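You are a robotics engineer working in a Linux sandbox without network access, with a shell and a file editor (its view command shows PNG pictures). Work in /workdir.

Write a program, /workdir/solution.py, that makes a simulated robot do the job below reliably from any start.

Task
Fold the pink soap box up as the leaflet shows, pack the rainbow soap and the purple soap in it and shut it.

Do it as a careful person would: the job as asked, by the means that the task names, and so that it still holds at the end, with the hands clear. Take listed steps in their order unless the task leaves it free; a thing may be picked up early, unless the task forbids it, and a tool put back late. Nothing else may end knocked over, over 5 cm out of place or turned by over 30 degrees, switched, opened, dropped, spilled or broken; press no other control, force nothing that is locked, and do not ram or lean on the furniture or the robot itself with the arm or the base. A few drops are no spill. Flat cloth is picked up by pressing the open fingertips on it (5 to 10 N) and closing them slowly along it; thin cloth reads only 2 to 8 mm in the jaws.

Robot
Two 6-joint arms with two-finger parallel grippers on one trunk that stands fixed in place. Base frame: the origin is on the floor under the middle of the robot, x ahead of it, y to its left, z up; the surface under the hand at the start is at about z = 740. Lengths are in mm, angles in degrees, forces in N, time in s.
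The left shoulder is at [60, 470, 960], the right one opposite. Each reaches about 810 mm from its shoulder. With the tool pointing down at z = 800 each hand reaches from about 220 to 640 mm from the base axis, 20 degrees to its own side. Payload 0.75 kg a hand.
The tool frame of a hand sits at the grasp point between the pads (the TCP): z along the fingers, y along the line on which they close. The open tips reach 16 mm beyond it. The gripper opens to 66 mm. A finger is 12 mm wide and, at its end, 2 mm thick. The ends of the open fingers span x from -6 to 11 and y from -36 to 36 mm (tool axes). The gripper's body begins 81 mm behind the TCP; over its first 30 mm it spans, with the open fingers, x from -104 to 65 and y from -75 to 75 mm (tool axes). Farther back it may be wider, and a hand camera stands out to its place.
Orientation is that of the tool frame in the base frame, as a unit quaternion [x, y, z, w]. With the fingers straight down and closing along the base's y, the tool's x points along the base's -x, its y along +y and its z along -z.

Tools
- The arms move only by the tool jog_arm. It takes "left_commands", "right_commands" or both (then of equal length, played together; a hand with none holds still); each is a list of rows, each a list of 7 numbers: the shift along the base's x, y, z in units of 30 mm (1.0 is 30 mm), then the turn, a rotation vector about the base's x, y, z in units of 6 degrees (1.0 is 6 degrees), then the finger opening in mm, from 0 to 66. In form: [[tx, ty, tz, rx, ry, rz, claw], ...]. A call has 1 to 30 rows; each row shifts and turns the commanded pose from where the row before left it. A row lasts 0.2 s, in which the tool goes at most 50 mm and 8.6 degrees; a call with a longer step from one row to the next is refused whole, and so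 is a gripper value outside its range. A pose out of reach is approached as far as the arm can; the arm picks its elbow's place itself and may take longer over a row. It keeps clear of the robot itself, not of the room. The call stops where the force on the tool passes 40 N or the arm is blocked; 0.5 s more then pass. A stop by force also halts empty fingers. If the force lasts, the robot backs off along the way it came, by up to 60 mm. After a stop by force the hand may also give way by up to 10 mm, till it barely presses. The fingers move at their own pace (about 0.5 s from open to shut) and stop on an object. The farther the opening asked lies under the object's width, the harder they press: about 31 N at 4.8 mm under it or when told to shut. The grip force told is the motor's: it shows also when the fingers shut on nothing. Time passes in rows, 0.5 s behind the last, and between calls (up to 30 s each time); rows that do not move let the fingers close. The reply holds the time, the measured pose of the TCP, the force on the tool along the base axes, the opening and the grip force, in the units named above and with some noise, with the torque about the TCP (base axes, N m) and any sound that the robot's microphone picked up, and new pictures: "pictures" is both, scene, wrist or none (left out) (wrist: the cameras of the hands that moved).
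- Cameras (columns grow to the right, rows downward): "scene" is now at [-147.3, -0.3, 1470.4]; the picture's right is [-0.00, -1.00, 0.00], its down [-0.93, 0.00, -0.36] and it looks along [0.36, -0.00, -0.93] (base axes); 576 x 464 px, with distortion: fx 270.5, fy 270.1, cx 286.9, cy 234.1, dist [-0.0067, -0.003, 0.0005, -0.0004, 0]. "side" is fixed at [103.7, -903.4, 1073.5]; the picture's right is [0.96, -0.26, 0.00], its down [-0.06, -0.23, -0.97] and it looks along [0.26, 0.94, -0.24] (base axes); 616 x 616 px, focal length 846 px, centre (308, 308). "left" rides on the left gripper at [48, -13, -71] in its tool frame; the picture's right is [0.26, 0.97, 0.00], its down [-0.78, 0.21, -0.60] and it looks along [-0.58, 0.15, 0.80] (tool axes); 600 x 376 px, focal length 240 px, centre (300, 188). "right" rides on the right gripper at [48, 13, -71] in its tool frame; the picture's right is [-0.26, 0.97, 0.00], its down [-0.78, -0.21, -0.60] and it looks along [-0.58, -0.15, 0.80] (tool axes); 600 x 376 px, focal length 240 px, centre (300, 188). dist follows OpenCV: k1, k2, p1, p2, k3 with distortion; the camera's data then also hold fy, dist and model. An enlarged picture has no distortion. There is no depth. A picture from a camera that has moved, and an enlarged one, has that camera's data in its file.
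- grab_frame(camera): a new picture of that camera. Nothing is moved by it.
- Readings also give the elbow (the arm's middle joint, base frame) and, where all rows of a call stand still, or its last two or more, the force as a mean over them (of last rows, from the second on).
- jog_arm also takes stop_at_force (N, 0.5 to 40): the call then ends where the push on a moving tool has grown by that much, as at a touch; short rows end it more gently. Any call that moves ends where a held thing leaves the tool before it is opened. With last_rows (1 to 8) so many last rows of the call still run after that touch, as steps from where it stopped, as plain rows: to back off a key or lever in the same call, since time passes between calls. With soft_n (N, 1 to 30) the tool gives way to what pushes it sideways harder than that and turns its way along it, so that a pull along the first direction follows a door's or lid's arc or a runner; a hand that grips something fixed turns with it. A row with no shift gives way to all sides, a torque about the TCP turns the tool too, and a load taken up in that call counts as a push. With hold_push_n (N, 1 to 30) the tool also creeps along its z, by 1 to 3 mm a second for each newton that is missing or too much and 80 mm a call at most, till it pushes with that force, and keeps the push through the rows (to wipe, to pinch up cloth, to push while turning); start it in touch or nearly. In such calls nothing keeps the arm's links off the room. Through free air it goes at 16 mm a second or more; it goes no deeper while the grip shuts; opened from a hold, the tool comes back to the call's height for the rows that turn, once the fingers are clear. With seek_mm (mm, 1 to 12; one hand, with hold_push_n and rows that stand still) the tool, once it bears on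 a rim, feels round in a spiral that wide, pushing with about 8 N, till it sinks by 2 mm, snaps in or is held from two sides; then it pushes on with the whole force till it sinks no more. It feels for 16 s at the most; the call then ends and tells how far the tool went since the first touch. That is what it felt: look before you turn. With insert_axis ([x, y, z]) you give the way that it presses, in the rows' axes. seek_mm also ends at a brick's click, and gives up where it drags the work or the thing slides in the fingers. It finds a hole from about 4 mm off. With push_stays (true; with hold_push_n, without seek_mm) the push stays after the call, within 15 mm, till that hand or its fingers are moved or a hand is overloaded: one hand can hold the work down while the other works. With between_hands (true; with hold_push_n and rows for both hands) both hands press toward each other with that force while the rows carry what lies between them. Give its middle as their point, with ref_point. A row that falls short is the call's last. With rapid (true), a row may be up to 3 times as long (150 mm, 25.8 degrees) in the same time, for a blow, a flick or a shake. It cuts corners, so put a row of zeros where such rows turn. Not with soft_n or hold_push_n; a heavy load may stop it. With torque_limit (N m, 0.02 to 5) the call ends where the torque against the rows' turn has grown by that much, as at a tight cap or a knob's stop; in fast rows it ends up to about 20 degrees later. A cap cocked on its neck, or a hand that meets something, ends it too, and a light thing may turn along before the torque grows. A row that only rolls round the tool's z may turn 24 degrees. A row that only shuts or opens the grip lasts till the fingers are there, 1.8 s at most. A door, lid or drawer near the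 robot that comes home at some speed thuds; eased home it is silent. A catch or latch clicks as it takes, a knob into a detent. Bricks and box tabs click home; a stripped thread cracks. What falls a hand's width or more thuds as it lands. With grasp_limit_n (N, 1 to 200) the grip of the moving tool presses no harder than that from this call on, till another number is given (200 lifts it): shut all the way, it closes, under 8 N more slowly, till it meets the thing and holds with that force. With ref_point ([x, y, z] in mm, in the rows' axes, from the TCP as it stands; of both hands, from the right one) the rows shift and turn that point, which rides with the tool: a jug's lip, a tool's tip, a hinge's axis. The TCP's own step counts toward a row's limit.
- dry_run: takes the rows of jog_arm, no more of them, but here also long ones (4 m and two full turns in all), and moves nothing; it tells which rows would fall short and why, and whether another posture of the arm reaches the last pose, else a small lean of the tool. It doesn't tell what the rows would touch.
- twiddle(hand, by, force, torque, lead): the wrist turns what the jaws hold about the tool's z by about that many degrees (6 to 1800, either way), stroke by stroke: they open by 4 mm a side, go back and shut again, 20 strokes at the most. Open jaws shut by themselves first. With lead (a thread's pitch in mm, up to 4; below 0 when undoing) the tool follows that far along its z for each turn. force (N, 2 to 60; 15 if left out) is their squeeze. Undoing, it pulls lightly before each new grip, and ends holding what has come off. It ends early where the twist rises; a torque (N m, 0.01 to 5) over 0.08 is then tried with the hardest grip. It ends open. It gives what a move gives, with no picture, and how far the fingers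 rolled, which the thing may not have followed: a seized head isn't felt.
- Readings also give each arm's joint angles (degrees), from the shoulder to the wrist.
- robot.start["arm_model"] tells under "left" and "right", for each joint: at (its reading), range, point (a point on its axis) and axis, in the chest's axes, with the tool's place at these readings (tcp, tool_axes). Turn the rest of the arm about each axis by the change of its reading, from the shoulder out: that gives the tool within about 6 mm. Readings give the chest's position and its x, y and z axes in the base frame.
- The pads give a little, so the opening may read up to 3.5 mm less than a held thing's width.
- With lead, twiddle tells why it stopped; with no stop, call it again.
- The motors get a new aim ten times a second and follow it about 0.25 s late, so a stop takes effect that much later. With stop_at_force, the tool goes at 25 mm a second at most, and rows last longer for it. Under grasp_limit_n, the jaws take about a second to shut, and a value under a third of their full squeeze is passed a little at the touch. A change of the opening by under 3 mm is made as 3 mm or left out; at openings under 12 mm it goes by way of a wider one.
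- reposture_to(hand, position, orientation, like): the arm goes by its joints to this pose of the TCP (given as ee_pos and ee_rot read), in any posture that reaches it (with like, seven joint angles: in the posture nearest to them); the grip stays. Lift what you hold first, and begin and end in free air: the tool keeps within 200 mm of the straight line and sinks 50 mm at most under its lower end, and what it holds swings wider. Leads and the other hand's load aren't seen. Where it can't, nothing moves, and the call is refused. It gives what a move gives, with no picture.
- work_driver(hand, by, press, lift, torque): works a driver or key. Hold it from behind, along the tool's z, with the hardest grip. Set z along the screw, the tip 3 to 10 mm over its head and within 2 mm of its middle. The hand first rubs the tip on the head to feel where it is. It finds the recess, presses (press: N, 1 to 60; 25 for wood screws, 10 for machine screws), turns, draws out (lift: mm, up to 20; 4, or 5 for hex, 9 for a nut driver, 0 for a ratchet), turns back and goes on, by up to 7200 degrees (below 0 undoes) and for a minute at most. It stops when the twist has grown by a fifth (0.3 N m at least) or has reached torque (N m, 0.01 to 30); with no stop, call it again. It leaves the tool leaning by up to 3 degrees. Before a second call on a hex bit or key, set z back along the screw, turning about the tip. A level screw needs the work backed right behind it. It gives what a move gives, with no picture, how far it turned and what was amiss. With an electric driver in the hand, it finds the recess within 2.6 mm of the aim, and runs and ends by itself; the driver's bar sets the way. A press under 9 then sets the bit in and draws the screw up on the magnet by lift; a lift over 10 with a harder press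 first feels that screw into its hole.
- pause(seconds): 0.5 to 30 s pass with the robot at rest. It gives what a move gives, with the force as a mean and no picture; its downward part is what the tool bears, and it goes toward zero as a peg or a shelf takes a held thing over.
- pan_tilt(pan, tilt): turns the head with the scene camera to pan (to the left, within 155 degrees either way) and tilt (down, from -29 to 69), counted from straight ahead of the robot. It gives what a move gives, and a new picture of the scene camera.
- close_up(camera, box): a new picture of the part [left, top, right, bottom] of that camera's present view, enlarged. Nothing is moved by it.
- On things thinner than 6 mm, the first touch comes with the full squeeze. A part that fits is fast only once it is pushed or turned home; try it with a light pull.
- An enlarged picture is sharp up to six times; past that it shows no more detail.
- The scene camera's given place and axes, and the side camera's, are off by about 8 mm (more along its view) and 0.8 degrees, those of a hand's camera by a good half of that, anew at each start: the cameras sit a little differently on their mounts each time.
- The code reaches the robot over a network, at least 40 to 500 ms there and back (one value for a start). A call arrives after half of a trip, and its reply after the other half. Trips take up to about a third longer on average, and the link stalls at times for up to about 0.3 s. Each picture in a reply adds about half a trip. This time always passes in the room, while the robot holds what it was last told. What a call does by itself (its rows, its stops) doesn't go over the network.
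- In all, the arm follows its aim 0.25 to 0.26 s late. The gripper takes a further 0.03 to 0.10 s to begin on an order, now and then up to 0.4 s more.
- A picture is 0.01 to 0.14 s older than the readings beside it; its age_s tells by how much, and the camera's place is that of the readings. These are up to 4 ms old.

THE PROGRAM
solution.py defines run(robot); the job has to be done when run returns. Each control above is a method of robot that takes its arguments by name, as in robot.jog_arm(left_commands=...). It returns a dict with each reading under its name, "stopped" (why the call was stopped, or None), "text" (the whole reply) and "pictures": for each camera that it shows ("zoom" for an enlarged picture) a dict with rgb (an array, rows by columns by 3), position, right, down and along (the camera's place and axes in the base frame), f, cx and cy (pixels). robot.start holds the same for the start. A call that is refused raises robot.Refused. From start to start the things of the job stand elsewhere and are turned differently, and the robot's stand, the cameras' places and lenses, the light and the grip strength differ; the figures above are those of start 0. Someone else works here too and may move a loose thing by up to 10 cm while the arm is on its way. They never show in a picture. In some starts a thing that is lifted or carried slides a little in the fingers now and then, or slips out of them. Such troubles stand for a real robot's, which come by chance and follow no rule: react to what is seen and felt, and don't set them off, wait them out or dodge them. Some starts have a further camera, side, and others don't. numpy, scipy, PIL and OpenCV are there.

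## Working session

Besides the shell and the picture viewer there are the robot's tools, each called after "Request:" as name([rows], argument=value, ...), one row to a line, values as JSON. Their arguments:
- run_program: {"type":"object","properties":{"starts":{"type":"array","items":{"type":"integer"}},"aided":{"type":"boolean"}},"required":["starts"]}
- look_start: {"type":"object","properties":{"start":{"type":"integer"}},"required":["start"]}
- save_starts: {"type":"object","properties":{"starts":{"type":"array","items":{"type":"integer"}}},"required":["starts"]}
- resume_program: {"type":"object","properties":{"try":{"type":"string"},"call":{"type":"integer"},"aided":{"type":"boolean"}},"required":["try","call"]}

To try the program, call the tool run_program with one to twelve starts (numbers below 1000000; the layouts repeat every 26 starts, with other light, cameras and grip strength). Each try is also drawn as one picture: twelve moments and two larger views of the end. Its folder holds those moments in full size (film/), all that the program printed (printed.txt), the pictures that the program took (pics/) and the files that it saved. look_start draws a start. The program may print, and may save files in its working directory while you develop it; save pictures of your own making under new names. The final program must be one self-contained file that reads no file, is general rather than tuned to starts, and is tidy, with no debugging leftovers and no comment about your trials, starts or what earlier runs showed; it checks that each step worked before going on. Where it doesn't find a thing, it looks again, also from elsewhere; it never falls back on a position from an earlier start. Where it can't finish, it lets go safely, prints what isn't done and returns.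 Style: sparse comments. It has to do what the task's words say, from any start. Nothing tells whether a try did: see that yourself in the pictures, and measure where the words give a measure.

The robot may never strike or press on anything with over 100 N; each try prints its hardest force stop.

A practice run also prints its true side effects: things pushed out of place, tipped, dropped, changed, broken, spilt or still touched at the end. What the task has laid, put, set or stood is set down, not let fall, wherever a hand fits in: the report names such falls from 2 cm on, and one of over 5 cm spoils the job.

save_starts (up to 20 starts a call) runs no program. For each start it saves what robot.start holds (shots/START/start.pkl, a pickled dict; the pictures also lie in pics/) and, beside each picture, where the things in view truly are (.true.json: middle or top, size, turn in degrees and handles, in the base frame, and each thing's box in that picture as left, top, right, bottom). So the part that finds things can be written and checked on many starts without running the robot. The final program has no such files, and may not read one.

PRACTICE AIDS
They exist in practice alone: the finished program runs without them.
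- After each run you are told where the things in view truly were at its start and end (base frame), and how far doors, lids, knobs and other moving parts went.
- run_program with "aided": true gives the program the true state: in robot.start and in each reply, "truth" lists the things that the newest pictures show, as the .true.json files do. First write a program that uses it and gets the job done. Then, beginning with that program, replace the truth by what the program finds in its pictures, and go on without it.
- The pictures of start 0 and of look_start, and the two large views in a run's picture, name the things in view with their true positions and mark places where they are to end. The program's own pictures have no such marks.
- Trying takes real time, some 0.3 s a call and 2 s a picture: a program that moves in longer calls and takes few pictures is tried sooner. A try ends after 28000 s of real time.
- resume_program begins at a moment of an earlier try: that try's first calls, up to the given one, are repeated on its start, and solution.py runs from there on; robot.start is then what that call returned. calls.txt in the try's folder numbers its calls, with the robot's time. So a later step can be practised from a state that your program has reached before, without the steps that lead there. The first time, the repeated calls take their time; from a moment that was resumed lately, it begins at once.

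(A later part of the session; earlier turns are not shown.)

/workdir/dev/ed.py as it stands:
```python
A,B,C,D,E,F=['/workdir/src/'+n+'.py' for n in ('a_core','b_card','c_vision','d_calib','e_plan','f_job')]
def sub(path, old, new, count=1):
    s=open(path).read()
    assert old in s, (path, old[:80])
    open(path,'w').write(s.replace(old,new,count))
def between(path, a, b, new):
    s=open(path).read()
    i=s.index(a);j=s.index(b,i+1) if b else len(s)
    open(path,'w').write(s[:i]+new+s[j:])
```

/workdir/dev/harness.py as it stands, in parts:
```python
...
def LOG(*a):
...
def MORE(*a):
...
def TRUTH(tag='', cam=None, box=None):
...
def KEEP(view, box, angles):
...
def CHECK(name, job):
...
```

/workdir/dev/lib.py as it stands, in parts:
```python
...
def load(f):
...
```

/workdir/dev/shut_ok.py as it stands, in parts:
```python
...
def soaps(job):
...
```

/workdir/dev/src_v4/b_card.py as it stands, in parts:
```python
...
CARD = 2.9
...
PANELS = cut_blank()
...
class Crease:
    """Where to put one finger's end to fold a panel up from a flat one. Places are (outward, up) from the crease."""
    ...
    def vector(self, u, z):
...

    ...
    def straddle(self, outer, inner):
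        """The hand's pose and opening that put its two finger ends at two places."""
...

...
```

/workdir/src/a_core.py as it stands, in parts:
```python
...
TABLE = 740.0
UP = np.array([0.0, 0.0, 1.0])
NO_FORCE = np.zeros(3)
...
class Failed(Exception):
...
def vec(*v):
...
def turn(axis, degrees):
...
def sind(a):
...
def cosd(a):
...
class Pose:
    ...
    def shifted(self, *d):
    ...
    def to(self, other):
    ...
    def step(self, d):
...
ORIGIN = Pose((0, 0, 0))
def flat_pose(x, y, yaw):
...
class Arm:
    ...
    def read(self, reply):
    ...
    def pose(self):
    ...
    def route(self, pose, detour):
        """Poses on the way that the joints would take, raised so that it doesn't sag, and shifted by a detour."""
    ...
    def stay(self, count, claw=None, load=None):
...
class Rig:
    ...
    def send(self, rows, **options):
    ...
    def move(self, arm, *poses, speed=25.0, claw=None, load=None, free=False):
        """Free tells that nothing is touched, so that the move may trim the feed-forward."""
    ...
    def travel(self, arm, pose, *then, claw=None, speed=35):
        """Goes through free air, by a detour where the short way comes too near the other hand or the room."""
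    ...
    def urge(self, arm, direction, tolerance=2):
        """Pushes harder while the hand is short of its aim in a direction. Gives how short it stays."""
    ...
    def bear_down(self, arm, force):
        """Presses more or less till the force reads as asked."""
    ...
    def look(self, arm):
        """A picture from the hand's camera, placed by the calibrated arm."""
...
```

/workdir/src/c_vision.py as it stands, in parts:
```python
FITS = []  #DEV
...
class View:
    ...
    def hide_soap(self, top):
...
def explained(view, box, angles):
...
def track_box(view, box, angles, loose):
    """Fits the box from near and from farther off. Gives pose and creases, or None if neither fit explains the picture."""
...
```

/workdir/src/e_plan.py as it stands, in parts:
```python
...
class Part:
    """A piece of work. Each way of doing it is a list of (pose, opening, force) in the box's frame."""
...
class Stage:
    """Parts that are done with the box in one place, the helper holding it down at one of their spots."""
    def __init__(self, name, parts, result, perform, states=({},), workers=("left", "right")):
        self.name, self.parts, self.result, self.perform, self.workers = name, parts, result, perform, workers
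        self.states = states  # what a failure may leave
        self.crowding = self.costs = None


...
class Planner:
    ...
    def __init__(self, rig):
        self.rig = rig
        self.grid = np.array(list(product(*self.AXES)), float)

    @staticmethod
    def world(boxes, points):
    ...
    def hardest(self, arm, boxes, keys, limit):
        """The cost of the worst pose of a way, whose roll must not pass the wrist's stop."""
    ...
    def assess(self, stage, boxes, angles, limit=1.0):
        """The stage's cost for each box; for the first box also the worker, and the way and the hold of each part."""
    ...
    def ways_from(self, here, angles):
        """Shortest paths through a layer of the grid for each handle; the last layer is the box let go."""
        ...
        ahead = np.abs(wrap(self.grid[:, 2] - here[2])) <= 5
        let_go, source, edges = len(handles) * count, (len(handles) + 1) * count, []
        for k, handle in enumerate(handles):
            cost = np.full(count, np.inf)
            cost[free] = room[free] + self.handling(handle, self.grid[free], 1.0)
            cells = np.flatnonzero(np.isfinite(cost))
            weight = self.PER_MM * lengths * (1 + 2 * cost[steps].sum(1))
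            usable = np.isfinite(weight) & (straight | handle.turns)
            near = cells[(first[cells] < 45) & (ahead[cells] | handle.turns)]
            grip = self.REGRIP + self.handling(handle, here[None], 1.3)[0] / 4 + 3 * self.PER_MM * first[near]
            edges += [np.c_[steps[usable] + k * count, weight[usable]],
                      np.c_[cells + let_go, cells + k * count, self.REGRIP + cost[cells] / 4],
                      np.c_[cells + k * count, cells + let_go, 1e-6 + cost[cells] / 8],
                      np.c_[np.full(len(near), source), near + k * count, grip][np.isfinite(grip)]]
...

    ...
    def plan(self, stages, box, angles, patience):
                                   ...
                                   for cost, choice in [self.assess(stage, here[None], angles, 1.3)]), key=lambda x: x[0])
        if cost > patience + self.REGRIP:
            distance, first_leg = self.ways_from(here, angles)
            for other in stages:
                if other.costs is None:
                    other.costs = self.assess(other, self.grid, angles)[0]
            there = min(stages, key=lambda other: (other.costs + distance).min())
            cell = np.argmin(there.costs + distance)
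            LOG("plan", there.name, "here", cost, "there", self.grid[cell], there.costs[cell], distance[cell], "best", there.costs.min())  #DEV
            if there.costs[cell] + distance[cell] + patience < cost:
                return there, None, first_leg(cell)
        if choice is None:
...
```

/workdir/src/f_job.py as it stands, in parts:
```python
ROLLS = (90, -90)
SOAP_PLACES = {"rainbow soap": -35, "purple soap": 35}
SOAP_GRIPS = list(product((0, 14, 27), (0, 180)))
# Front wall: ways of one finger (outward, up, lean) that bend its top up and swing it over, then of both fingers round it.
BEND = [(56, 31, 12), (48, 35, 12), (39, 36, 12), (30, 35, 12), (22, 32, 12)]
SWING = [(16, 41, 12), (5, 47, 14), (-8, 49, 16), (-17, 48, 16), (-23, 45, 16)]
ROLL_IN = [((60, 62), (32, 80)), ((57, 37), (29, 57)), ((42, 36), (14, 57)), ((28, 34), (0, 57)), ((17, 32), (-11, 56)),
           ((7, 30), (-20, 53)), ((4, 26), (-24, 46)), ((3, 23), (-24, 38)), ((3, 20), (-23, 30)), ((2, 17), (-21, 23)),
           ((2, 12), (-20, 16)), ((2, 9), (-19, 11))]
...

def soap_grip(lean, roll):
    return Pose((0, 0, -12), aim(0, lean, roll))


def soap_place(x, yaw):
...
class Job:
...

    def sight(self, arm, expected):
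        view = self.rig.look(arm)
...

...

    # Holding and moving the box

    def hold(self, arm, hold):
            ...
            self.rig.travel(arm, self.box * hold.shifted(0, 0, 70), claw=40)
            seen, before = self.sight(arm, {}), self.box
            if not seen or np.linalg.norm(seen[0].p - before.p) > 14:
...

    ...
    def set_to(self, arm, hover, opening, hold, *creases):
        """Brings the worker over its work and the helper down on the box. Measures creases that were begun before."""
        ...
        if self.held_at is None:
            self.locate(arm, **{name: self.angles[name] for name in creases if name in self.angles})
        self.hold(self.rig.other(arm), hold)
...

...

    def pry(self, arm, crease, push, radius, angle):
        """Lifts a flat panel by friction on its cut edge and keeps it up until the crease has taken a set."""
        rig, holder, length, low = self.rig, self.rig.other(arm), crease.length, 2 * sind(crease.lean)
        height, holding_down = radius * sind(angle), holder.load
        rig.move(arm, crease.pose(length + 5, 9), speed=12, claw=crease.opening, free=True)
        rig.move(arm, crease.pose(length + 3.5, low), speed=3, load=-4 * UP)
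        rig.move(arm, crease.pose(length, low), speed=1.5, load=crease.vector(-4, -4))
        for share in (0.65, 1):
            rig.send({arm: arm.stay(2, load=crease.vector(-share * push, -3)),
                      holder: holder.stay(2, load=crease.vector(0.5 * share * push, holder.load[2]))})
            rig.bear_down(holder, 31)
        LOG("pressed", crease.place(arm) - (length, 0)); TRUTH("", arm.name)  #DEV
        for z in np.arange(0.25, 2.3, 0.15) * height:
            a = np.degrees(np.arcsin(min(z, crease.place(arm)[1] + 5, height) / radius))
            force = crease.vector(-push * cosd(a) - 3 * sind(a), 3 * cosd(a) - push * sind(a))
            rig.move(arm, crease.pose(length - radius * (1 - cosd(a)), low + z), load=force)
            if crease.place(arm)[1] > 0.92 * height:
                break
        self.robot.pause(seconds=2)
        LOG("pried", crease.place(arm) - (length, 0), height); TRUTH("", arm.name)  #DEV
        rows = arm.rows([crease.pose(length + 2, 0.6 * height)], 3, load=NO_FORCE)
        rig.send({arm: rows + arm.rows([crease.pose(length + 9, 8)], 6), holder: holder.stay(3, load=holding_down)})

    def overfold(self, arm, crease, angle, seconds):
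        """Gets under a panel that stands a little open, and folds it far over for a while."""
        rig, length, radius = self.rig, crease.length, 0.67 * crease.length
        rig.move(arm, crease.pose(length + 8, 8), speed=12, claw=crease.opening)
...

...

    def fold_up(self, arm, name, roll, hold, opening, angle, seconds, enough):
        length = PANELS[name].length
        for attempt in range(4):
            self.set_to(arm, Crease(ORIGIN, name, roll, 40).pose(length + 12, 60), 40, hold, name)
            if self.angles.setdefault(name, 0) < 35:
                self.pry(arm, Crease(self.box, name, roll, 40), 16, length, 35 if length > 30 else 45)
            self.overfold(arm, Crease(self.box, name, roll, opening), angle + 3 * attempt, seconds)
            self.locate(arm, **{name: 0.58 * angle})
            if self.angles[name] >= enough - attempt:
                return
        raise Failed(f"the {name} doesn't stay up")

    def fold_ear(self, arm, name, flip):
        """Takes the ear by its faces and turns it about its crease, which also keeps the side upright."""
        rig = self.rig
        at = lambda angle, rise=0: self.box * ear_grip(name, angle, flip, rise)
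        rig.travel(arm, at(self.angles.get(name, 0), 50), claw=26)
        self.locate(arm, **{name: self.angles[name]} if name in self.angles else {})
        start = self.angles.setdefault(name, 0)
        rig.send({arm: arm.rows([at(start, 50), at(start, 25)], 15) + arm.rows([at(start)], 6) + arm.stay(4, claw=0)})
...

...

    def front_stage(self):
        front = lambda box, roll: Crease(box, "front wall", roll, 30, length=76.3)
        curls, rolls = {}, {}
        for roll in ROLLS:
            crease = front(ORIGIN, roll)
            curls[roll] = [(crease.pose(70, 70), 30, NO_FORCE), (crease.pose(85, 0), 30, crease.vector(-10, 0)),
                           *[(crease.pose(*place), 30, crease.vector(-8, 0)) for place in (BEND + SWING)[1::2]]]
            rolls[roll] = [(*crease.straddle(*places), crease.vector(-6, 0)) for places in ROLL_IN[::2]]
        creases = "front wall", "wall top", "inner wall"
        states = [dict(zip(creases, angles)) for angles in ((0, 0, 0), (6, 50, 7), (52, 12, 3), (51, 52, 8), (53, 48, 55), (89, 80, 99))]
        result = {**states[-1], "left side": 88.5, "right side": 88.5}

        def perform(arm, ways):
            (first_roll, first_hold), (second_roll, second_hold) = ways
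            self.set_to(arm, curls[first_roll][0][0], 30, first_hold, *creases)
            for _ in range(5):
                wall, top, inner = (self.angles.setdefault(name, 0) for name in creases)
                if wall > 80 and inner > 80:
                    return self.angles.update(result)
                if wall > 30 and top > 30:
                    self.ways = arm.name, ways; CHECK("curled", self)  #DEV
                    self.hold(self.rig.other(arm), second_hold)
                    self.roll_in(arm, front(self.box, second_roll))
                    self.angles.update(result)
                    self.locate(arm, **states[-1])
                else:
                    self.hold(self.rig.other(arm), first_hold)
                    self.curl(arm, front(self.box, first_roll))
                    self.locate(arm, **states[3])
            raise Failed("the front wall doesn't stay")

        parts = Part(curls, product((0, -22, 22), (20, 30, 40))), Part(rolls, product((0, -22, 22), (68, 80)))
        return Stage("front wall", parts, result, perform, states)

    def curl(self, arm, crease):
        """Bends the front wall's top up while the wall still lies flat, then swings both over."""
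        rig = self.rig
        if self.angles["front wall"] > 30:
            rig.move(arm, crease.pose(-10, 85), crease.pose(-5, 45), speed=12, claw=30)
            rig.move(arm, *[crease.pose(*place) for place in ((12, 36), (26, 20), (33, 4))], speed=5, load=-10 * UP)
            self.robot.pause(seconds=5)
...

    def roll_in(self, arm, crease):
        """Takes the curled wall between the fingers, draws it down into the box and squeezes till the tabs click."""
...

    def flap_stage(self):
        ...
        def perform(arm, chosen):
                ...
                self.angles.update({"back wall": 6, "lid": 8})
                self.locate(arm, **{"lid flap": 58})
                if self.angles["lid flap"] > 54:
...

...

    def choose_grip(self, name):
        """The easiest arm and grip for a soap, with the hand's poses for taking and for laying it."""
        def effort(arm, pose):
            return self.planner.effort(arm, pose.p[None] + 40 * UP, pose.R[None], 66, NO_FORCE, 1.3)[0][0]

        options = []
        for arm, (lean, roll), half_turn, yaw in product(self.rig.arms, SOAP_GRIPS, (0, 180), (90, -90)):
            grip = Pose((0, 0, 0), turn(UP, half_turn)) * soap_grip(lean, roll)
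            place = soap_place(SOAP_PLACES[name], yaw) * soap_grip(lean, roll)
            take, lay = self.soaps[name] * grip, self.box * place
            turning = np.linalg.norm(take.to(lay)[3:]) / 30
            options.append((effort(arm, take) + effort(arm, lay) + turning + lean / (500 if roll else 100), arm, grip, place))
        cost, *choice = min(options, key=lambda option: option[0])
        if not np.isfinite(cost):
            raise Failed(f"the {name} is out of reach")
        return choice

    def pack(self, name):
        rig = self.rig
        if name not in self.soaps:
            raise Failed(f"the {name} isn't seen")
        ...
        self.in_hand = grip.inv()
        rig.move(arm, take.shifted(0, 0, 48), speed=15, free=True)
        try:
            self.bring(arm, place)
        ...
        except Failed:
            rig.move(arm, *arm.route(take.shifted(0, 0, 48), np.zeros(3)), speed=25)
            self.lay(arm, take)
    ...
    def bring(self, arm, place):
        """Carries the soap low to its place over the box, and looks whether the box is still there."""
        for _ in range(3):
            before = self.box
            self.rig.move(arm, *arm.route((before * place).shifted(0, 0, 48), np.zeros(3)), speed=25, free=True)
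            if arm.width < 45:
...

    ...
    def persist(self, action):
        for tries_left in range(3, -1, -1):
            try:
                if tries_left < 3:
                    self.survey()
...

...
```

```bash
cd /workdir && cp -r src dev/src_v5 && python3 - <<'E'
exec(open('dev/ed.py').read())
# front wall
between(F,'# Front wall: ways','ROLL_IN = ','''# Front wall: way of one finger (outward, up, lean) that bends its top over, and of both fingers that roll it in.
BEND = [(73, 0, 12), (71.5, 8, 8), (70, 15, 3), (66, 23, -4), (60, 27, -8), (51, 29, -8), (38, 29, -8), (26, 27, -8)]
''')
sub(F,'ROLL_IN = [((60, 62), (32, 80)), ((57, 37), (29, 57)),','ROLL_IN = [((66, 62), (38, 80)), ((62, 37), (34, 57)),')
sub(F,'def soap_grip','''def on_wall_top(wall, top):
    """The place where a finger bears on the front wall's bent top, which gives a little."""
    both = wall + top + 17
    return vec(0, CARD / 2) + 36.5 * vec(cosd(wall), sind(wall)) + 27 * vec(cosd(both), sind(both)) + 1.5 * vec(sind(both), -cosd(both))


def front_wall(*angles):
    return dict(zip(("front wall", "wall top", "inner wall"), angles))


def soap_grip''')
between(F,'    def front_stage','    def roll_in','''    def front_stage(self):
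        front = lambda box, roll: Crease(box, "front wall", roll, 30, length=76.3)
        curls, rolls = {}, {}
        for roll in ROLLS:
            crease = front(ORIGIN, roll)
            places = [(85, 0), *BEND[3::2], on_wall_top(40, 60), on_wall_top(82, 60)]
            curls[roll] = [(crease.pose(70, 75), 30, NO_FORCE), *[(crease.pose(*place), 30, crease.vector(-9, 0)) for place in places]]
            rolls[roll] = [(*crease.straddle(*places), crease.vector(-6, 0)) for places in ROLL_IN[::2]]
        locked = front_wall(89, 80, 99)
        result = {**locked, "left side": 88.5, "right side": 88.5}

        def perform(arm, ways):
            (first_roll, first_hold), (second_roll, second_hold) = ways
            hover, helper = curls[first_roll][0][0], self.rig.other(arm)
            self.set_to(arm, hover, 30, first_hold, "front wall")
            for _ in range(7):
                wall, top, inner = (self.angles.setdefault(name, 0) for name in locked)
                if wall > 80 and inner > 80:
                    return self.angles.update(result)
                if wall > 38 and top > 45:
                    self.ways = arm.name, ways; CHECK("curled", self)  #DEV
                    self.states = [front_wall(52), {"front wall": 55, "inner wall": 55}, locked]
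                    self.hold(helper, second_hold)
                    self.roll_in(arm, front(self.box, second_roll))
                    self.angles.update(result)
                    self.locate(arm, locked)
                    continue
                self.hold(helper, first_hold)
                if top > 45:
                    self.states = [front_wall(47), front_wall(3)]
                    self.swing_up(arm, front(self.box, first_roll))
                else:
                    self.states = [front_wall(2, 60), front_wall(30, 12), front_wall(0, 12)]
                    self.bend_top(arm, front(self.box, first_roll))
                self.rig.move(arm, self.box * hover, free=True)
                self.locate(arm, *self.states)
            raise Failed("the front wall doesn't stay")

        parts = Part(curls, product((0, -22, 22), (15, 25))), Part(rolls, product((0, -22, 22), (68, 80)))
        return Stage("front wall", parts, result, perform)

    def bend_top(self, arm, crease):
        """Bends the front wall's top over. The finger leans inward, which keeps the wall itself flat."""
        rig = self.rig
        if self.angles["front wall"] > 18:
            rig.move(arm, crease.pose(70, 95), crease.pose(-10, 95), crease.pose(-5, 50), speed=12, claw=30)
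            rig.move(arm, crease.pose(12, 36), crease.pose(24, 20), crease.pose(30, 3), speed=5, load=-12 * UP)
            self.robot.pause(seconds=6)
            rig.move(arm, crease.pose(30, 60), crease.pose(88, 60), speed=12, load=NO_FORCE)
        if self.angles["wall top"] < 20:
            self.pry(arm, crease, 10, 48, 47)
        way = [place for place in BEND if place[1] >= 40 * sind(self.angles["wall top"]) - 14]
        rig.move(arm, crease.pose(84, way[0][1] + 8), speed=12, claw=30)
        rig.move(arm, crease.pose(80, *way[0][1:]), speed=6, load=-2 * UP)
        for place in way:
            rig.move(arm, crease.pose(*place), speed=4, load=crease.vector(-min(3 + place[1] / 4, 9), -place[1] / 12))
            LOG(place, crease.place(arm)); TRUTH("", arm.name)  #DEV
        rig.urge(arm, -crease.out)
        self.robot.pause(seconds=5)
        LOG("bent", crease.place(arm)); TRUTH("", arm.name)  #DEV
        rig.move(arm, crease.pose(45, 30, -4), crease.pose(64, 30), speed=8, load=NO_FORCE)

    def swing_up(self, arm, crease):
        """Pushes on the bent top along the wall's arc, and stops short of the ears."""
        rig, wall, top = self.rig, self.angles["front wall"], self.angles["wall top"]
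        rig.move(arm, crease.pose(*on_wall_top(wall, top) + (22, 0)), speed=10, claw=30, free=True)
        for angle in np.linspace(wall + 8, 82, 6):
            rig.move(arm, crease.pose(*on_wall_top(angle, top)), speed=4, load=6 * crease.vector(-sind(angle + 50), cosd(angle + 50)))
            LOG("swing", angle, crease.place(arm) - on_wall_top(angle, top)); TRUTH("", arm.name)  #DEV
        rig.urge(arm, -crease.out)
        self.robot.pause(seconds=5)
        LOG("swung", crease.place(arm) - on_wall_top(angle, top)); TRUTH("", arm.name)  #DEV
        rig.move(arm, crease.pose(0, 56), crease.pose(24, 56), crease.pose(32, 85), crease.pose(55, 85), speed=8, load=NO_FORCE)

''')
between(F,'    def sight','    # Holding and moving','''    def sight(self, arm, states=({},)):
        """The box's pose by the hand's camera, and the creases named in the state that fits best; None if none fits."""
        view, fits = self.rig.look(arm), []
        if self.in_hand:
            view.hide_soap(arm.pose * self.in_hand)
        for state in states:
            if found := track_box(view, self.box, {**self.angles, **state}, state):
                box, angles = found
                fits.append((explained(view, box, angles), flat_pose(*box.p[:2], box.yaw), {name: max(0, angles[name]) for name in state}))
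        box, angles = max(fits, key=lambda fit: fit[0])[1:] if fits else (self.box, states[0]); LOG("locate", arm.name, FITS[-2:], self.box.to(box)[:2], angles, [(f[0], *f[2].values()) for f in fits] if len(fits) > 1 else ""); TRUTH("", None, box); KEEP(view, box, {**self.angles, **angles})  #DEV
        return max(fits, key=lambda fit: fit[0])[1:] if fits else None

    def locate(self, arm, *states):
        found, here = self.sight(arm, states or [{}]), arm.target
        if found is None:
            self.rig.move(arm, here.shifted(0, 0, 55))
            found = self.sight(arm, states or [{}])
            self.rig.move(arm, here)
        if found is None:
            raise Failed("the box isn't where it was expected")
        self.box, angles = found
        self.angles.update(angles)

''')
sub(F,'def sight(self, arm, states=({},)):','def sight(self, arm, states):')
sub(F,'self.sight(arm, {}), self.box','self.sight(arm, [{}]), self.box')
sub(F,'self.locate(arm, **{name: self.angles[name] for name in creases if name in self.angles})','self.locate(arm, {name: self.angles[name] for name in creases if name in self.angles})')
sub(F,'self.locate(arm, **{name: self.angles[name]} if name in self.angles else {})','self.locate(arm, {name: self.angles[name]} if name in self.angles else {})')
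sub(F,'self.locate(arm, **{"lid flap": 58})','self.locate(arm, {"lid flap": 58})')
# pry
between(F,'    def pry','    def overfold','''    def pry(self, arm, crease, push, radius, angle):
        """Lifts a flat panel by friction on its cut edge and keeps it up until the crease has taken a set."""
        rig, holder, length, low = self.rig, self.rig.other(arm), crease.length, 2 * sind(crease.lean)
        height, holding_down = radius * sind(angle), holder.load
        rig.move(arm, crease.pose(length + 6, 9), speed=12, claw=crease.opening, free=True)
        rig.move(arm, crease.pose(length + 5, low), speed=3, load=-9 * UP)
        LOG("table", crease.place(arm) - (length, 0), arm.force)  #DEV
        rig.move(arm, crease.pose(length, low), speed=1.5, load=crease.vector(-5, -8))
        for share in (0.65, 1):
            rig.send({arm: arm.stay(2, load=crease.vector(-share * push, -7)),
                      holder: holder.stay(2, load=crease.vector(0.5 * share * push, holder.load[2]))})
            rig.bear_down(holder, 31)
        LOG("pressed", crease.place(arm) - (length, 0), arm.force); TRUTH("", arm.name)  #DEV
        for z in np.arange(0.25, 2.3, 0.15) * height:
            a = np.degrees(np.arcsin(min(z, crease.place(arm)[1] + 5, height) / radius))
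            force = crease.vector(-push * cosd(a) - 3 * sind(a), 3 * cosd(a) - push * sind(a))
            rig.move(arm, crease.pose(length - radius * (1 - cosd(a)), low + z), load=force)
            MORE(crease.place(arm) - (length, 0), round(crease.out @ arm.force))  #DEV
            if crease.place(arm)[1] > 0.92 * height:
                break
        self.robot.pause(seconds=2)
        LOG("pried", crease.place(arm) - (length, 0), height); TRUTH("", arm.name)  #DEV
        rows = arm.rows([crease.pose(length + 2, 0.6 * height)], 3, load=NO_FORCE)
        rig.send({arm: rows + arm.rows([crease.pose(length + 9, 8)], 6), holder: holder.stay(3, load=holding_down)})

''')
between(F,'    def fold_up','    def fold_ear','''    def fold_up(self, arm, name, roll, hold, opening, angle, seconds, enough):
        length, pries, folds = PANELS[name].length, 0, 0
        hover = Crease(ORIGIN, name, roll, 40).pose(length + 12, 60)
        self.set_to(arm, hover, 40, hold, name)
        while self.angles.setdefault(name, 0) < enough - max(folds - 1, 0):
            if max(pries, folds) == 4:
                raise Failed(f"the {name} doesn't stay up")
            self.rig.travel(arm, self.box * hover, claw=40)
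            if self.angles[name] < 9:
                self.pry(arm, Crease(self.box, name, roll, 40), 16 + 2 * pries, length, 35 if length > 30 else 45)
                self.rig.move(arm, self.box * hover, free=True)
                self.locate(arm, {name: 12})
                pries += 1
            else:
                self.overfold(arm, Crease(self.box, name, roll, opening), angle + 3 * folds, seconds)
                self.locate(arm, {name: 0.58 * angle})
                folds += 1

''')
sub(F,'''            self.rig.travel(arm, self.box * hover, claw=40)
            if self.angles[name] < 9:''','''            if folds:
                self.rig.travel(arm, self.box * hover, claw=40)
            if self.angles[name] < 9:''')
# soap carry
between(F,'    def choose_grip','    def pack','''    def choose_grip(self, name):
        """The easiest arm and grip for a soap, with the hand's poses for taking and for laying it."""
        options = []
        for arm, (lean, roll), half_turn, yaw in product(self.rig.arms, SOAP_GRIPS, (0, 180), (90, -90)):
            grip = Pose((0, 0, 0), turn(UP, half_turn)) * soap_grip(lean, roll)
            place = soap_place(SOAP_PLACES[name], yaw) * soap_grip(lean, roll)
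            take = self.soaps[name] * grip
            way = take.to(self.box * place)
            keys = [(take.step(k * way).shifted(0, 0, 45 - TABLE), 66, NO_FORCE) for k in np.linspace(0, 1, 7)]
            turning = np.linalg.norm(way[3:])
            if turning < 2.7:
                effort = self.planner.hardest(arm, np.zeros((1, 3)), keys, 1.3)[0]
                options.append((effort + turning / 30 + lean / (700 if roll else 150), arm, grip, place))
        cost, *choice = min(options, key=lambda option: option[0])
        if not np.isfinite(cost):
            raise Failed(f"the {name} is out of reach")
        LOG("grip", cost, choice[0].name, np.degrees(np.arccos(-choice[1].R[2, 2])), np.degrees((self.soaps[name] * choice[1]).to(self.box * choice[2])[5]))  #DEV
        return choice

''')
sub(F,'''        rig.move(arm, take.shifted(0, 0, 48), speed=15, free=True)
''','''        rig.move(arm, take.shifted(0, 0, CARRY_HEIGHT), speed=15, free=True)
''')
sub(F,'rig.move(arm, *arm.route(take.shifted(0, 0, 48), np.zeros(3)), speed=25)','rig.move(arm, take.shifted(0, 0, CARRY_HEIGHT))')
sub(F,'self.rig.move(arm, *arm.route((before * place).shifted(0, 0, 48), np.zeros(3)), speed=25, free=True)','self.rig.move(arm, (before * place).shifted(0, 0, CARRY_HEIGHT), free=True)')
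sub(F,'"""Carries the soap low to its place','"""Carries the soap level to its place')
sub(F,'SOAP_GRIPS = ','CARRY_HEIGHT = 58\nSOAP_GRIPS = ')
sub(F,'for tries_left in range(3, -1, -1):','for tries_left in range(5, -1, -1):')
sub(F,'if tries_left < 3:','if tries_left < 5:')
# planner
sub(E,'''        self.grid = np.array(list(product(*self.AXES)), float)

''','''        self.grid = None

''')
sub(E,'''        if cost > patience + self.REGRIP:
            distance, first_leg = self.ways_from(here, angles)
            for other in stages:
                if other.costs is None:
                    other.costs = self.assess(other, self.grid, angles)[0]
            there = min(stages, key=lambda other: (other.costs + distance).min())
            cell = np.argmin(there.costs + distance)
            LOG("plan", there.name, "here", cost, "there", self.grid[cell], there.costs[cell], distance[cell], "best", there.costs.min())  #DEV
            if there.costs[cell] + distance[cell] + patience < cost:
''','''        if cost > patience + self.REGRIP:
            self.grid = np.array(list(product(*self.AXES))) + (0, 0, (here[2] + 5) % 10 - 5)
            distance, first_leg = self.ways_from(here, angles)
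            totals, there = min(((self.assess(other, self.grid, angles)[0] + distance, other) for other in stages), key=lambda x: x[0].min())
            cell = totals.argmin()
            LOG("plan", there.name, "here", cost, "there", self.grid[cell], totals[cell] - distance[cell], distance[cell])  #DEV
            if totals[cell] + patience < cost:
''')
sub(E,'self.crowding = self.costs = None','self.crowding = None')
sub(E,'''            near = cells[(first[cells] < 45) & (ahead[cells] | handle.turns)]
''','''            near, far = cells[(first[cells] < 45) & (ahead[cells] | handle.turns)], cells[first[cells] > 16]
''')
sub(E,'np.c_[cells + k * count, cells + let_go, 1e-6 + cost[cells] / 8]','np.c_[far + k * count, far + let_go, 1e-6 + cost[far] / 8]')
E
grep -n "\*\*{" src/f_job.py | head; cat dev/t2.py | head -50
```

```text
exec(open('/workdir/dev/lib.py').read())
class Rm(Room):
    def __init__(s,n):
        T=truth(n);x,y=np.arange(0,800,4.),np.arange(-700,700,4.);P=np.stack(np.meshgrid(x,y,indexing='ij'),-1)
        a,b=T['rainbow soap'],T['purple soap'];c=(vec(*a['centre'])+b['centre'])[:2]/2;Rr=turn(UP,a['yaw']-4)[:2,:2]
        l=np.abs((P-c)@Rr);low=(l[...,0]<62)&(l[...,1]<102)
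        lx,ly,lyaw=LEAF[n];l=(P-(lx,ly))@turn(UP,lyaw)[:2,:2];tall=(np.abs(l[...,0])<205)&(l[...,1]>0)|(x[:,None]>760)
        s.low,s.tall=(ndimage.distance_transform_edt(~m)*4 for m in(low,tall))
        t=T['pink soap box'];s.on_table=flat_pose(*t['centre'][:2],t['yaw'])(card_points({}))
        s.soaps={k:Pose((*T[k]['centre'][:2],767),turn(UP,T[k]['yaw'])) for k in SOAP_PLACES}
# middle of the leaflet's front edge, read off the top views
LEAF={0:(555,65,-86),1:(565,325,-103),2:(597,190,-88),3:(610,300,-95),4:(600,330,-95),5:(612,280,-86),6:(585,195,-77),7:(660,60,-85),8:(655,110,-90),9:(638,-50,-94),10:(648,270,-87),11:(605,0,-83),12:(690,215,-77),13:(552,140,-90),14:(610,-100,-103),15:(620,60,-104),16:(610,135,-75),17:(640,150,-103),18:(630,-50,-86),19:(620,-80,-97),20:(632,70,-90),21:(625,15,-94),22:(618,240,-97),23:(640,160,-103),24:(635,255,-77),25:(622,90,-90)}
_c=Planner.crowding;_C={}
def cached(part,states):
    key=(repr([sorted(x.items()) for x in states]),repr(part.spots),repr([k[0].p.round() for w in part.ways.values() for k in w]))
    if key not in _C:_C[key]=_c(part,states)
    return _C[key]
Planner.crowding=staticmethod(cached)
def sim(n):
    job=Job(FakeRobot(n));job.rig.room=Rm(n);job.soaps=job.rig.room.soaps;t=truth(n)['pink soap box'];job.box=flat_pose(*t['centre'][:2],t['yaw'])
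    hands='left','right';out=[];t0=time.time()
    for group in (lambda: map(job.side_stage, hands), lambda: [job.front_stage()], lambda: map(job.wing_stage, hands),lambda: [job.flap_stage()], lambda: [job.packing_stage()]):
        while stages:=[s for s in group() if s.name not in job.done]:
            for k in range(8):
                try:stage,choice,slide=job.planner.plan(stages,job.box,job.angles,.05*k)
                except Failed as e:print(n,*out,'FAILED',e);return
                if choice:break
                LOG('slide',slide[0].label,len(slide[1]));job.box=slide[1][-1]
            c=job.planner.assess(stage,vec(*job.box.p[:2],job.box.yaw)[None],job.angles,1.3)[0][0]
            out.append(f"{'>'*k}{''.join(w[0] for w in stage.name.split())}:{choice[0].name[0].upper()}({job.box.p[0]:.0f},{job.box.p[1]:.0f},{job.box.yaw:.0f}){c:.2f}")
            job.done.append(stage.name);job.angles.update(stage.result)
    print(n,*out,f'{time.time()-t0:.0f}s',flush=True)
if __name__=='__main__':
    QUIET=len(sys.argv)>2
    for n in map(int,sys.argv[1:]):sim(n)
```

```bash
cd /workdir && wc -l src/*.py dev/*.py | tail -80 && cat dev/build.py && cat dev/harness.py && cat dev/full.py dev/front.py dev/strict.py
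```

```text
   495 src/a_core.py
   118 src/b_card.py
   300 src/c_vision.py
    61 src/d_calib.py
   243 src/e_plan.py
   699 src/f_job.py
    11 src/g_run.py
    20 dev/a3.py
    10 dev/a3b.py
    23 dev/a4.py
    29 dev/a5.py
    28 dev/a6.py
    36 dev/a7.py
     6 dev/build.py
    21 dev/col.py
    27 dev/e1.py
    28 dev/e2.py
    27 dev/e3.py
    22 dev/e4.py
     9 dev/ed.py
     8 dev/front.py
     6 dev/full.py
    12 dev/g1.py
    49 dev/geo.py
   107 dev/harness.py
    12 dev/lay.py
    20 dev/lay2.py
    45 dev/lib.py
    70 dev/lib0.py
   143 dev/lid.py
     5 dev/lt.py
    14 dev/mont.py
    14 dev/pinch.py
    54 dev/pre.py
    10 dev/rect.py
     9 dev/s1.py
    50 dev/shut.py
     9 dev/shut2.py
    75 dev/shut_ok.py
     3 dev/strict.py
    12 dev/t1.py
    12 dev/t10.py
    12 dev/t11.py
     7 dev/t12.py
    35 dev/t2.py
    17 dev/t3.py
    12 dev/t4.py
    13 dev/t5.py
     6 dev/t6.py
    12 dev/t7.py
    27 dev/t8.py
    12 dev/t9.py
    12 dev/t_find.py
    12 dev/tv.py
    57 dev/vis0.py
    20 dev/x1.py
    21 dev/x10.py
    30 dev/x11.py
    22 dev/x12.py
    39 dev/x13.py
    17 dev/x14.py
    46 dev/x15.py
    19 dev/x16.py
    14 dev/x17.py
    41 dev/x18.py
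    26 dev/x19.py
    27 dev/x2.py
    26 dev/x20.py
    22 dev/x21.py
    65 dev/x22.py
    75 dev/x23.py
    26 dev/x3.py
    10 dev/x4.py
    14 dev/x5.py
    31 dev/x6.py
    17 dev/x7.py
     7 dev/x8.py
    19 dev/x9.py
    11 dev/y1.py
  3831 total
import sys,glob,base64,pickle,os,zlib
src=''.join(open(f).read() for f in sorted(glob.glob('/workdir/src/*.py')))
cks=[open(f,'rb').read() for f in sys.argv[2:]]
open('/workdir/solution.py','w').write(src+open('/workdir/dev/harness.py').read()+open(sys.argv[1]).read()+f'\nRESUME={[base64.b64encode(ck) for ck in cks]!r}\n')
compile(open('/workdir/solution.py').read(),'s','exec')
for f,ck in zip(sys.argv[2:],cks): print(f,'resume call',pickle.loads(zlib.decompress(ck))[0])


import pickle, base64, traceback, time
np.set_printoptions(precision=1, suppress=True, linewidth=200)
VERBOSE, STRICT, SEEN, CAMS, PX = True, False, {}, {}, None
class Proxy:
    def __init__(s, robot, n):
        s._r, s.n, s.start, s.Refused, s.truth, s.t, s.aided = robot, n, robot.start, robot.Refused, {}, 0, 'truth' in robot.start
        s.note(robot.start)
    def note(s, r):
        t = r.get('truth'); t = t['things'] if isinstance(t, dict) else t
        s.t = r.get('t', s.t)
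        if t and r.get('pictures'): s.truth = {x['name'].replace('pink soap box ', ''): x for x in t}
    def __getattr__(s, name):
        def call(**k):
            s.n += 1
            r = getattr(s._r, name)(**k); s.note(r); s.last = r
            if name == 'jog_arm':
                L = [l[:200] for l in r['text'].split('\n') if not l.startswith(('left','right','t:','chest','head'))]
                if any(w in l for l in L for w in ('short', 'itself', 'reach', 'clear', 'heard')): LOG('TEXT', L[:3])
            return r
        return call
def fmt(a):
    if isinstance(a, (float, np.floating)): return f'{a:.2f}' if 0 < abs(a) < 1 else f'{a:.1f}' if abs(a) < 100 else f'{a:.0f}'
    if isinstance(a, (list, tuple)): return '[' + ' '.join(map(fmt, a)) + ']'
    if isinstance(a, dict): return '{' + ' '.join(f'{k}:{fmt(v)}' for k, v in a.items()) + '}'
    return str(a)
def LOG(*a):
    with open('log.txt', 'a') as f: f.write(f'#{PX.n} ' + ' '.join(map(fmt, a)) + '\n')
def MORE(*a):
    with open('log.txt', 'rb+') as f: f.seek(-1, 2); f.write((' | ' + ' '.join(map(fmt, a)) + '\n').encode())
def short(n): return ''.join(w[0] for w in n.split()).upper() if n not in ('lid',) else 'LID'
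def TRUTH(tag='', cam=None, box=None):
    if not PX.aided or (cam and not VERBOSE): return
    if cam: PX.grab_frame(camera=cam)
    T = PX.truth; b = T.get('pink soap box')
    new = {n: x['now'] for n, x in T.items() if abs(x.get('now', 0) - SEEN.get(n, 0)) > 0.9}
    SEEN.update(new); out = [{short(n): v for n, v in new.items()}] if new else []
    if b:
        now = vec(*b['centre'][:2], b['yaw'], b['tilt'])
        if box: out += ['err', vec(*(box.p[:2] - now[:2]), wrap(box.yaw - now[2]))]
        if np.abs(now - SEEN.get(0, 0)).max() > 1.5: out += ['at', now]; SEEN[0] = now
    (LOG if tag else MORE)(tag, *out)
def SOAPLOG(name, pose):
    t = PX.truth.get(name)
    if PX.aided and t and pose: MORE('err', pose.p - vec(*t['centre'][:2], t['centre'][2] + 12), (pose.yaw - t['yaw'] + 45) % 90 - 45)
def KEEP(view, box, angles):
    im = np.ascontiguousarray(view.rgb[..., ::-1]); to = view.pose.inv()
    for name, face in faces(view, panel_frames(box, angles)).items():
        rim = (to * face)(PANELS[name].rim); rim = rim[rim[:, 2] > 15]
        if len(rim) > 2: cv2.polylines(im, [np.round(view.pixels(rim) * 16).astype(np.int32)], True, (0, 255, 0), 1, cv2.LINE_AA, 4)
    cv2.imwrite(f'o{PX.n:04d}.jpg', im)
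    pickle.dump((enc(view.pose), enc(box), angles, JOB.rig.grey, enc(JOB.box), JOB.angles, {a.name: (a.pose.p, a.pose.R, a.width) for a in JOB.rig.arms}), open(f'o{PX.n:04d}.pkl', 'wb'))
class Quit(Exception): pass
def GIVE_UP():
    if STRICT: raise Quit
def ZOOM(cam, P, half):
    c = CAMS[cam]; v = View(c); u = v.project(np.array(P, float)); r = v.f * half / v.pose.inv()(P)[2]
    H, W = c['rgb'].shape[:2]; a = H / W; u = np.clip(u, [r, r * a], [W - r, H - r * a])
    return PX.close_up(camera=cam, box=[float(u[0] - r), float(u[1] - r * a), float(u[0] + r), float(u[1] + r * a)])
def enc(o):
    if isinstance(o, Pose): return ('Pose', o.p, o.R)
    if isinstance(o, Room): return ('Room', {k: v.astype(np.float16) for k, v in o.__dict__.items()})
    if isinstance(o, dict): return {k: enc(v) for k, v in o.items()}
    if isinstance(o, list): return [enc(v) for v in o]
    if type(o) is tuple: return ('Tuple', [enc(v) for v in o])
    return o
def dec(o):
    if isinstance(o, tuple) and o[0] == 'Pose': return Pose(o[1], o[2])
    if isinstance(o, tuple) and o[0] == 'Tuple': return tuple(dec(v) for v in o[1])
    if isinstance(o, tuple) and o[0] == 'Room':
        r = Room.__new__(Room); r.__dict__.update({k: v.astype(float) for k, v in o[1].items()}); return r
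    if isinstance(o, dict): return {k: dec(v) for k, v in o.items()}
    if isinstance(o, list): return [dec(v) for v in o]
    return o
def CHECK(name, job):
    import zlib
    rig = job.rig
    cams = {k: {**v, 'rgb': v['rgb'].shape} for k, v in CAMS.items()}
    state = (PX.n, [enc(a.__dict__) for a in rig.arms], enc({k: v for k, v in job.__dict__.items() if k not in ('rig', 'robot', 'planner')}), cams, enc(rig.room), rig.grey, {**SEEN, 't': PX.t})
    open(f'ck_{name}.pkl', 'wb').write(zlib.compress(pickle.dumps(state)))
    LOG('==', name, 't', PX.t, 'real', round(time.time() - T0))
def run(robot):
    global PX, JOB, T0
    import zlib
    T0 = time.time()
    if RESUME:
        far = lambda ck: sum(np.abs(np.radians(robot.start[a['name'] + '_joint angles'])[Arm.JOINTS] - a['q']).sum() for a in ck[1])
        n, arms, state, cams, room, grey, seen = min((pickle.loads(zlib.decompress(base64.b64decode(r))) for r in RESUME), key=lambda ck: far(ck) + abs(ck[-1].get('t', robot.start['t']) - robot.start['t']))
        PX = Proxy(robot, n); rig = Rig.__new__(Rig); rig.robot, rig.room, rig.grey = PX, dec(room), grey; SEEN.update(seen)
        rig.left, rig.right = rig.arms = [Arm.__new__(Arm), Arm.__new__(Arm)]
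        for a, d in zip(rig.arms, arms): a.__dict__.update(dec(d))
        CAMS.update({k: {**v, 'rgb': np.zeros(v['rgb'], np.uint8)} for k, v in cams.items()})
        job = Job.__new__(Job); job.robot, job.rig, job.planner = PX, rig, Planner(rig); job.states, job.in_hand = [{}], None; job.__dict__.update(dec(state))
    else:
        PX = Proxy(robot, 0); job = Job(PX); CAMS.update({k: v for k, v in robot.start['pictures'].items() if k in ('side', 'scene')})
    JOB = job
    try:
        experiment(job)
    except Quit:
        print('QUIT', job.done)
    except Exception:
        LOG(traceback.format_exc()[-900:]); print('EXC', job.done)
    LOG('end t', PX.t, 'real', round(time.time() - T0))
def ang(n, cam='left'):
    if cam: PX.grab_frame(camera=cam)
    return PX.truth.get(n, {}).get('now', -99)
def experiment(job):
    try:
        job.work()
    finally:
        for arm in job.rig.arms: job.rig.park(arm)
        TRUTH("final", "left")
STRICT=True
def experiment(job):
    for group in (lambda: map(job.side_stage, ("left","right")), lambda: [job.front_stage()]):
        if not job.done:
            job.persist(job.prepare); job.done.append("measuring"); CHECK("ready", job)
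        while stages := [stage for stage in group() if stage.name not in job.done]:
            job.done.append(job.persist(lambda: job.advance(stages)).name)
            CHECK(job.done[-1].replace(" ", "_"), job)
STRICT=True
def experiment(job):
    job.work()
```

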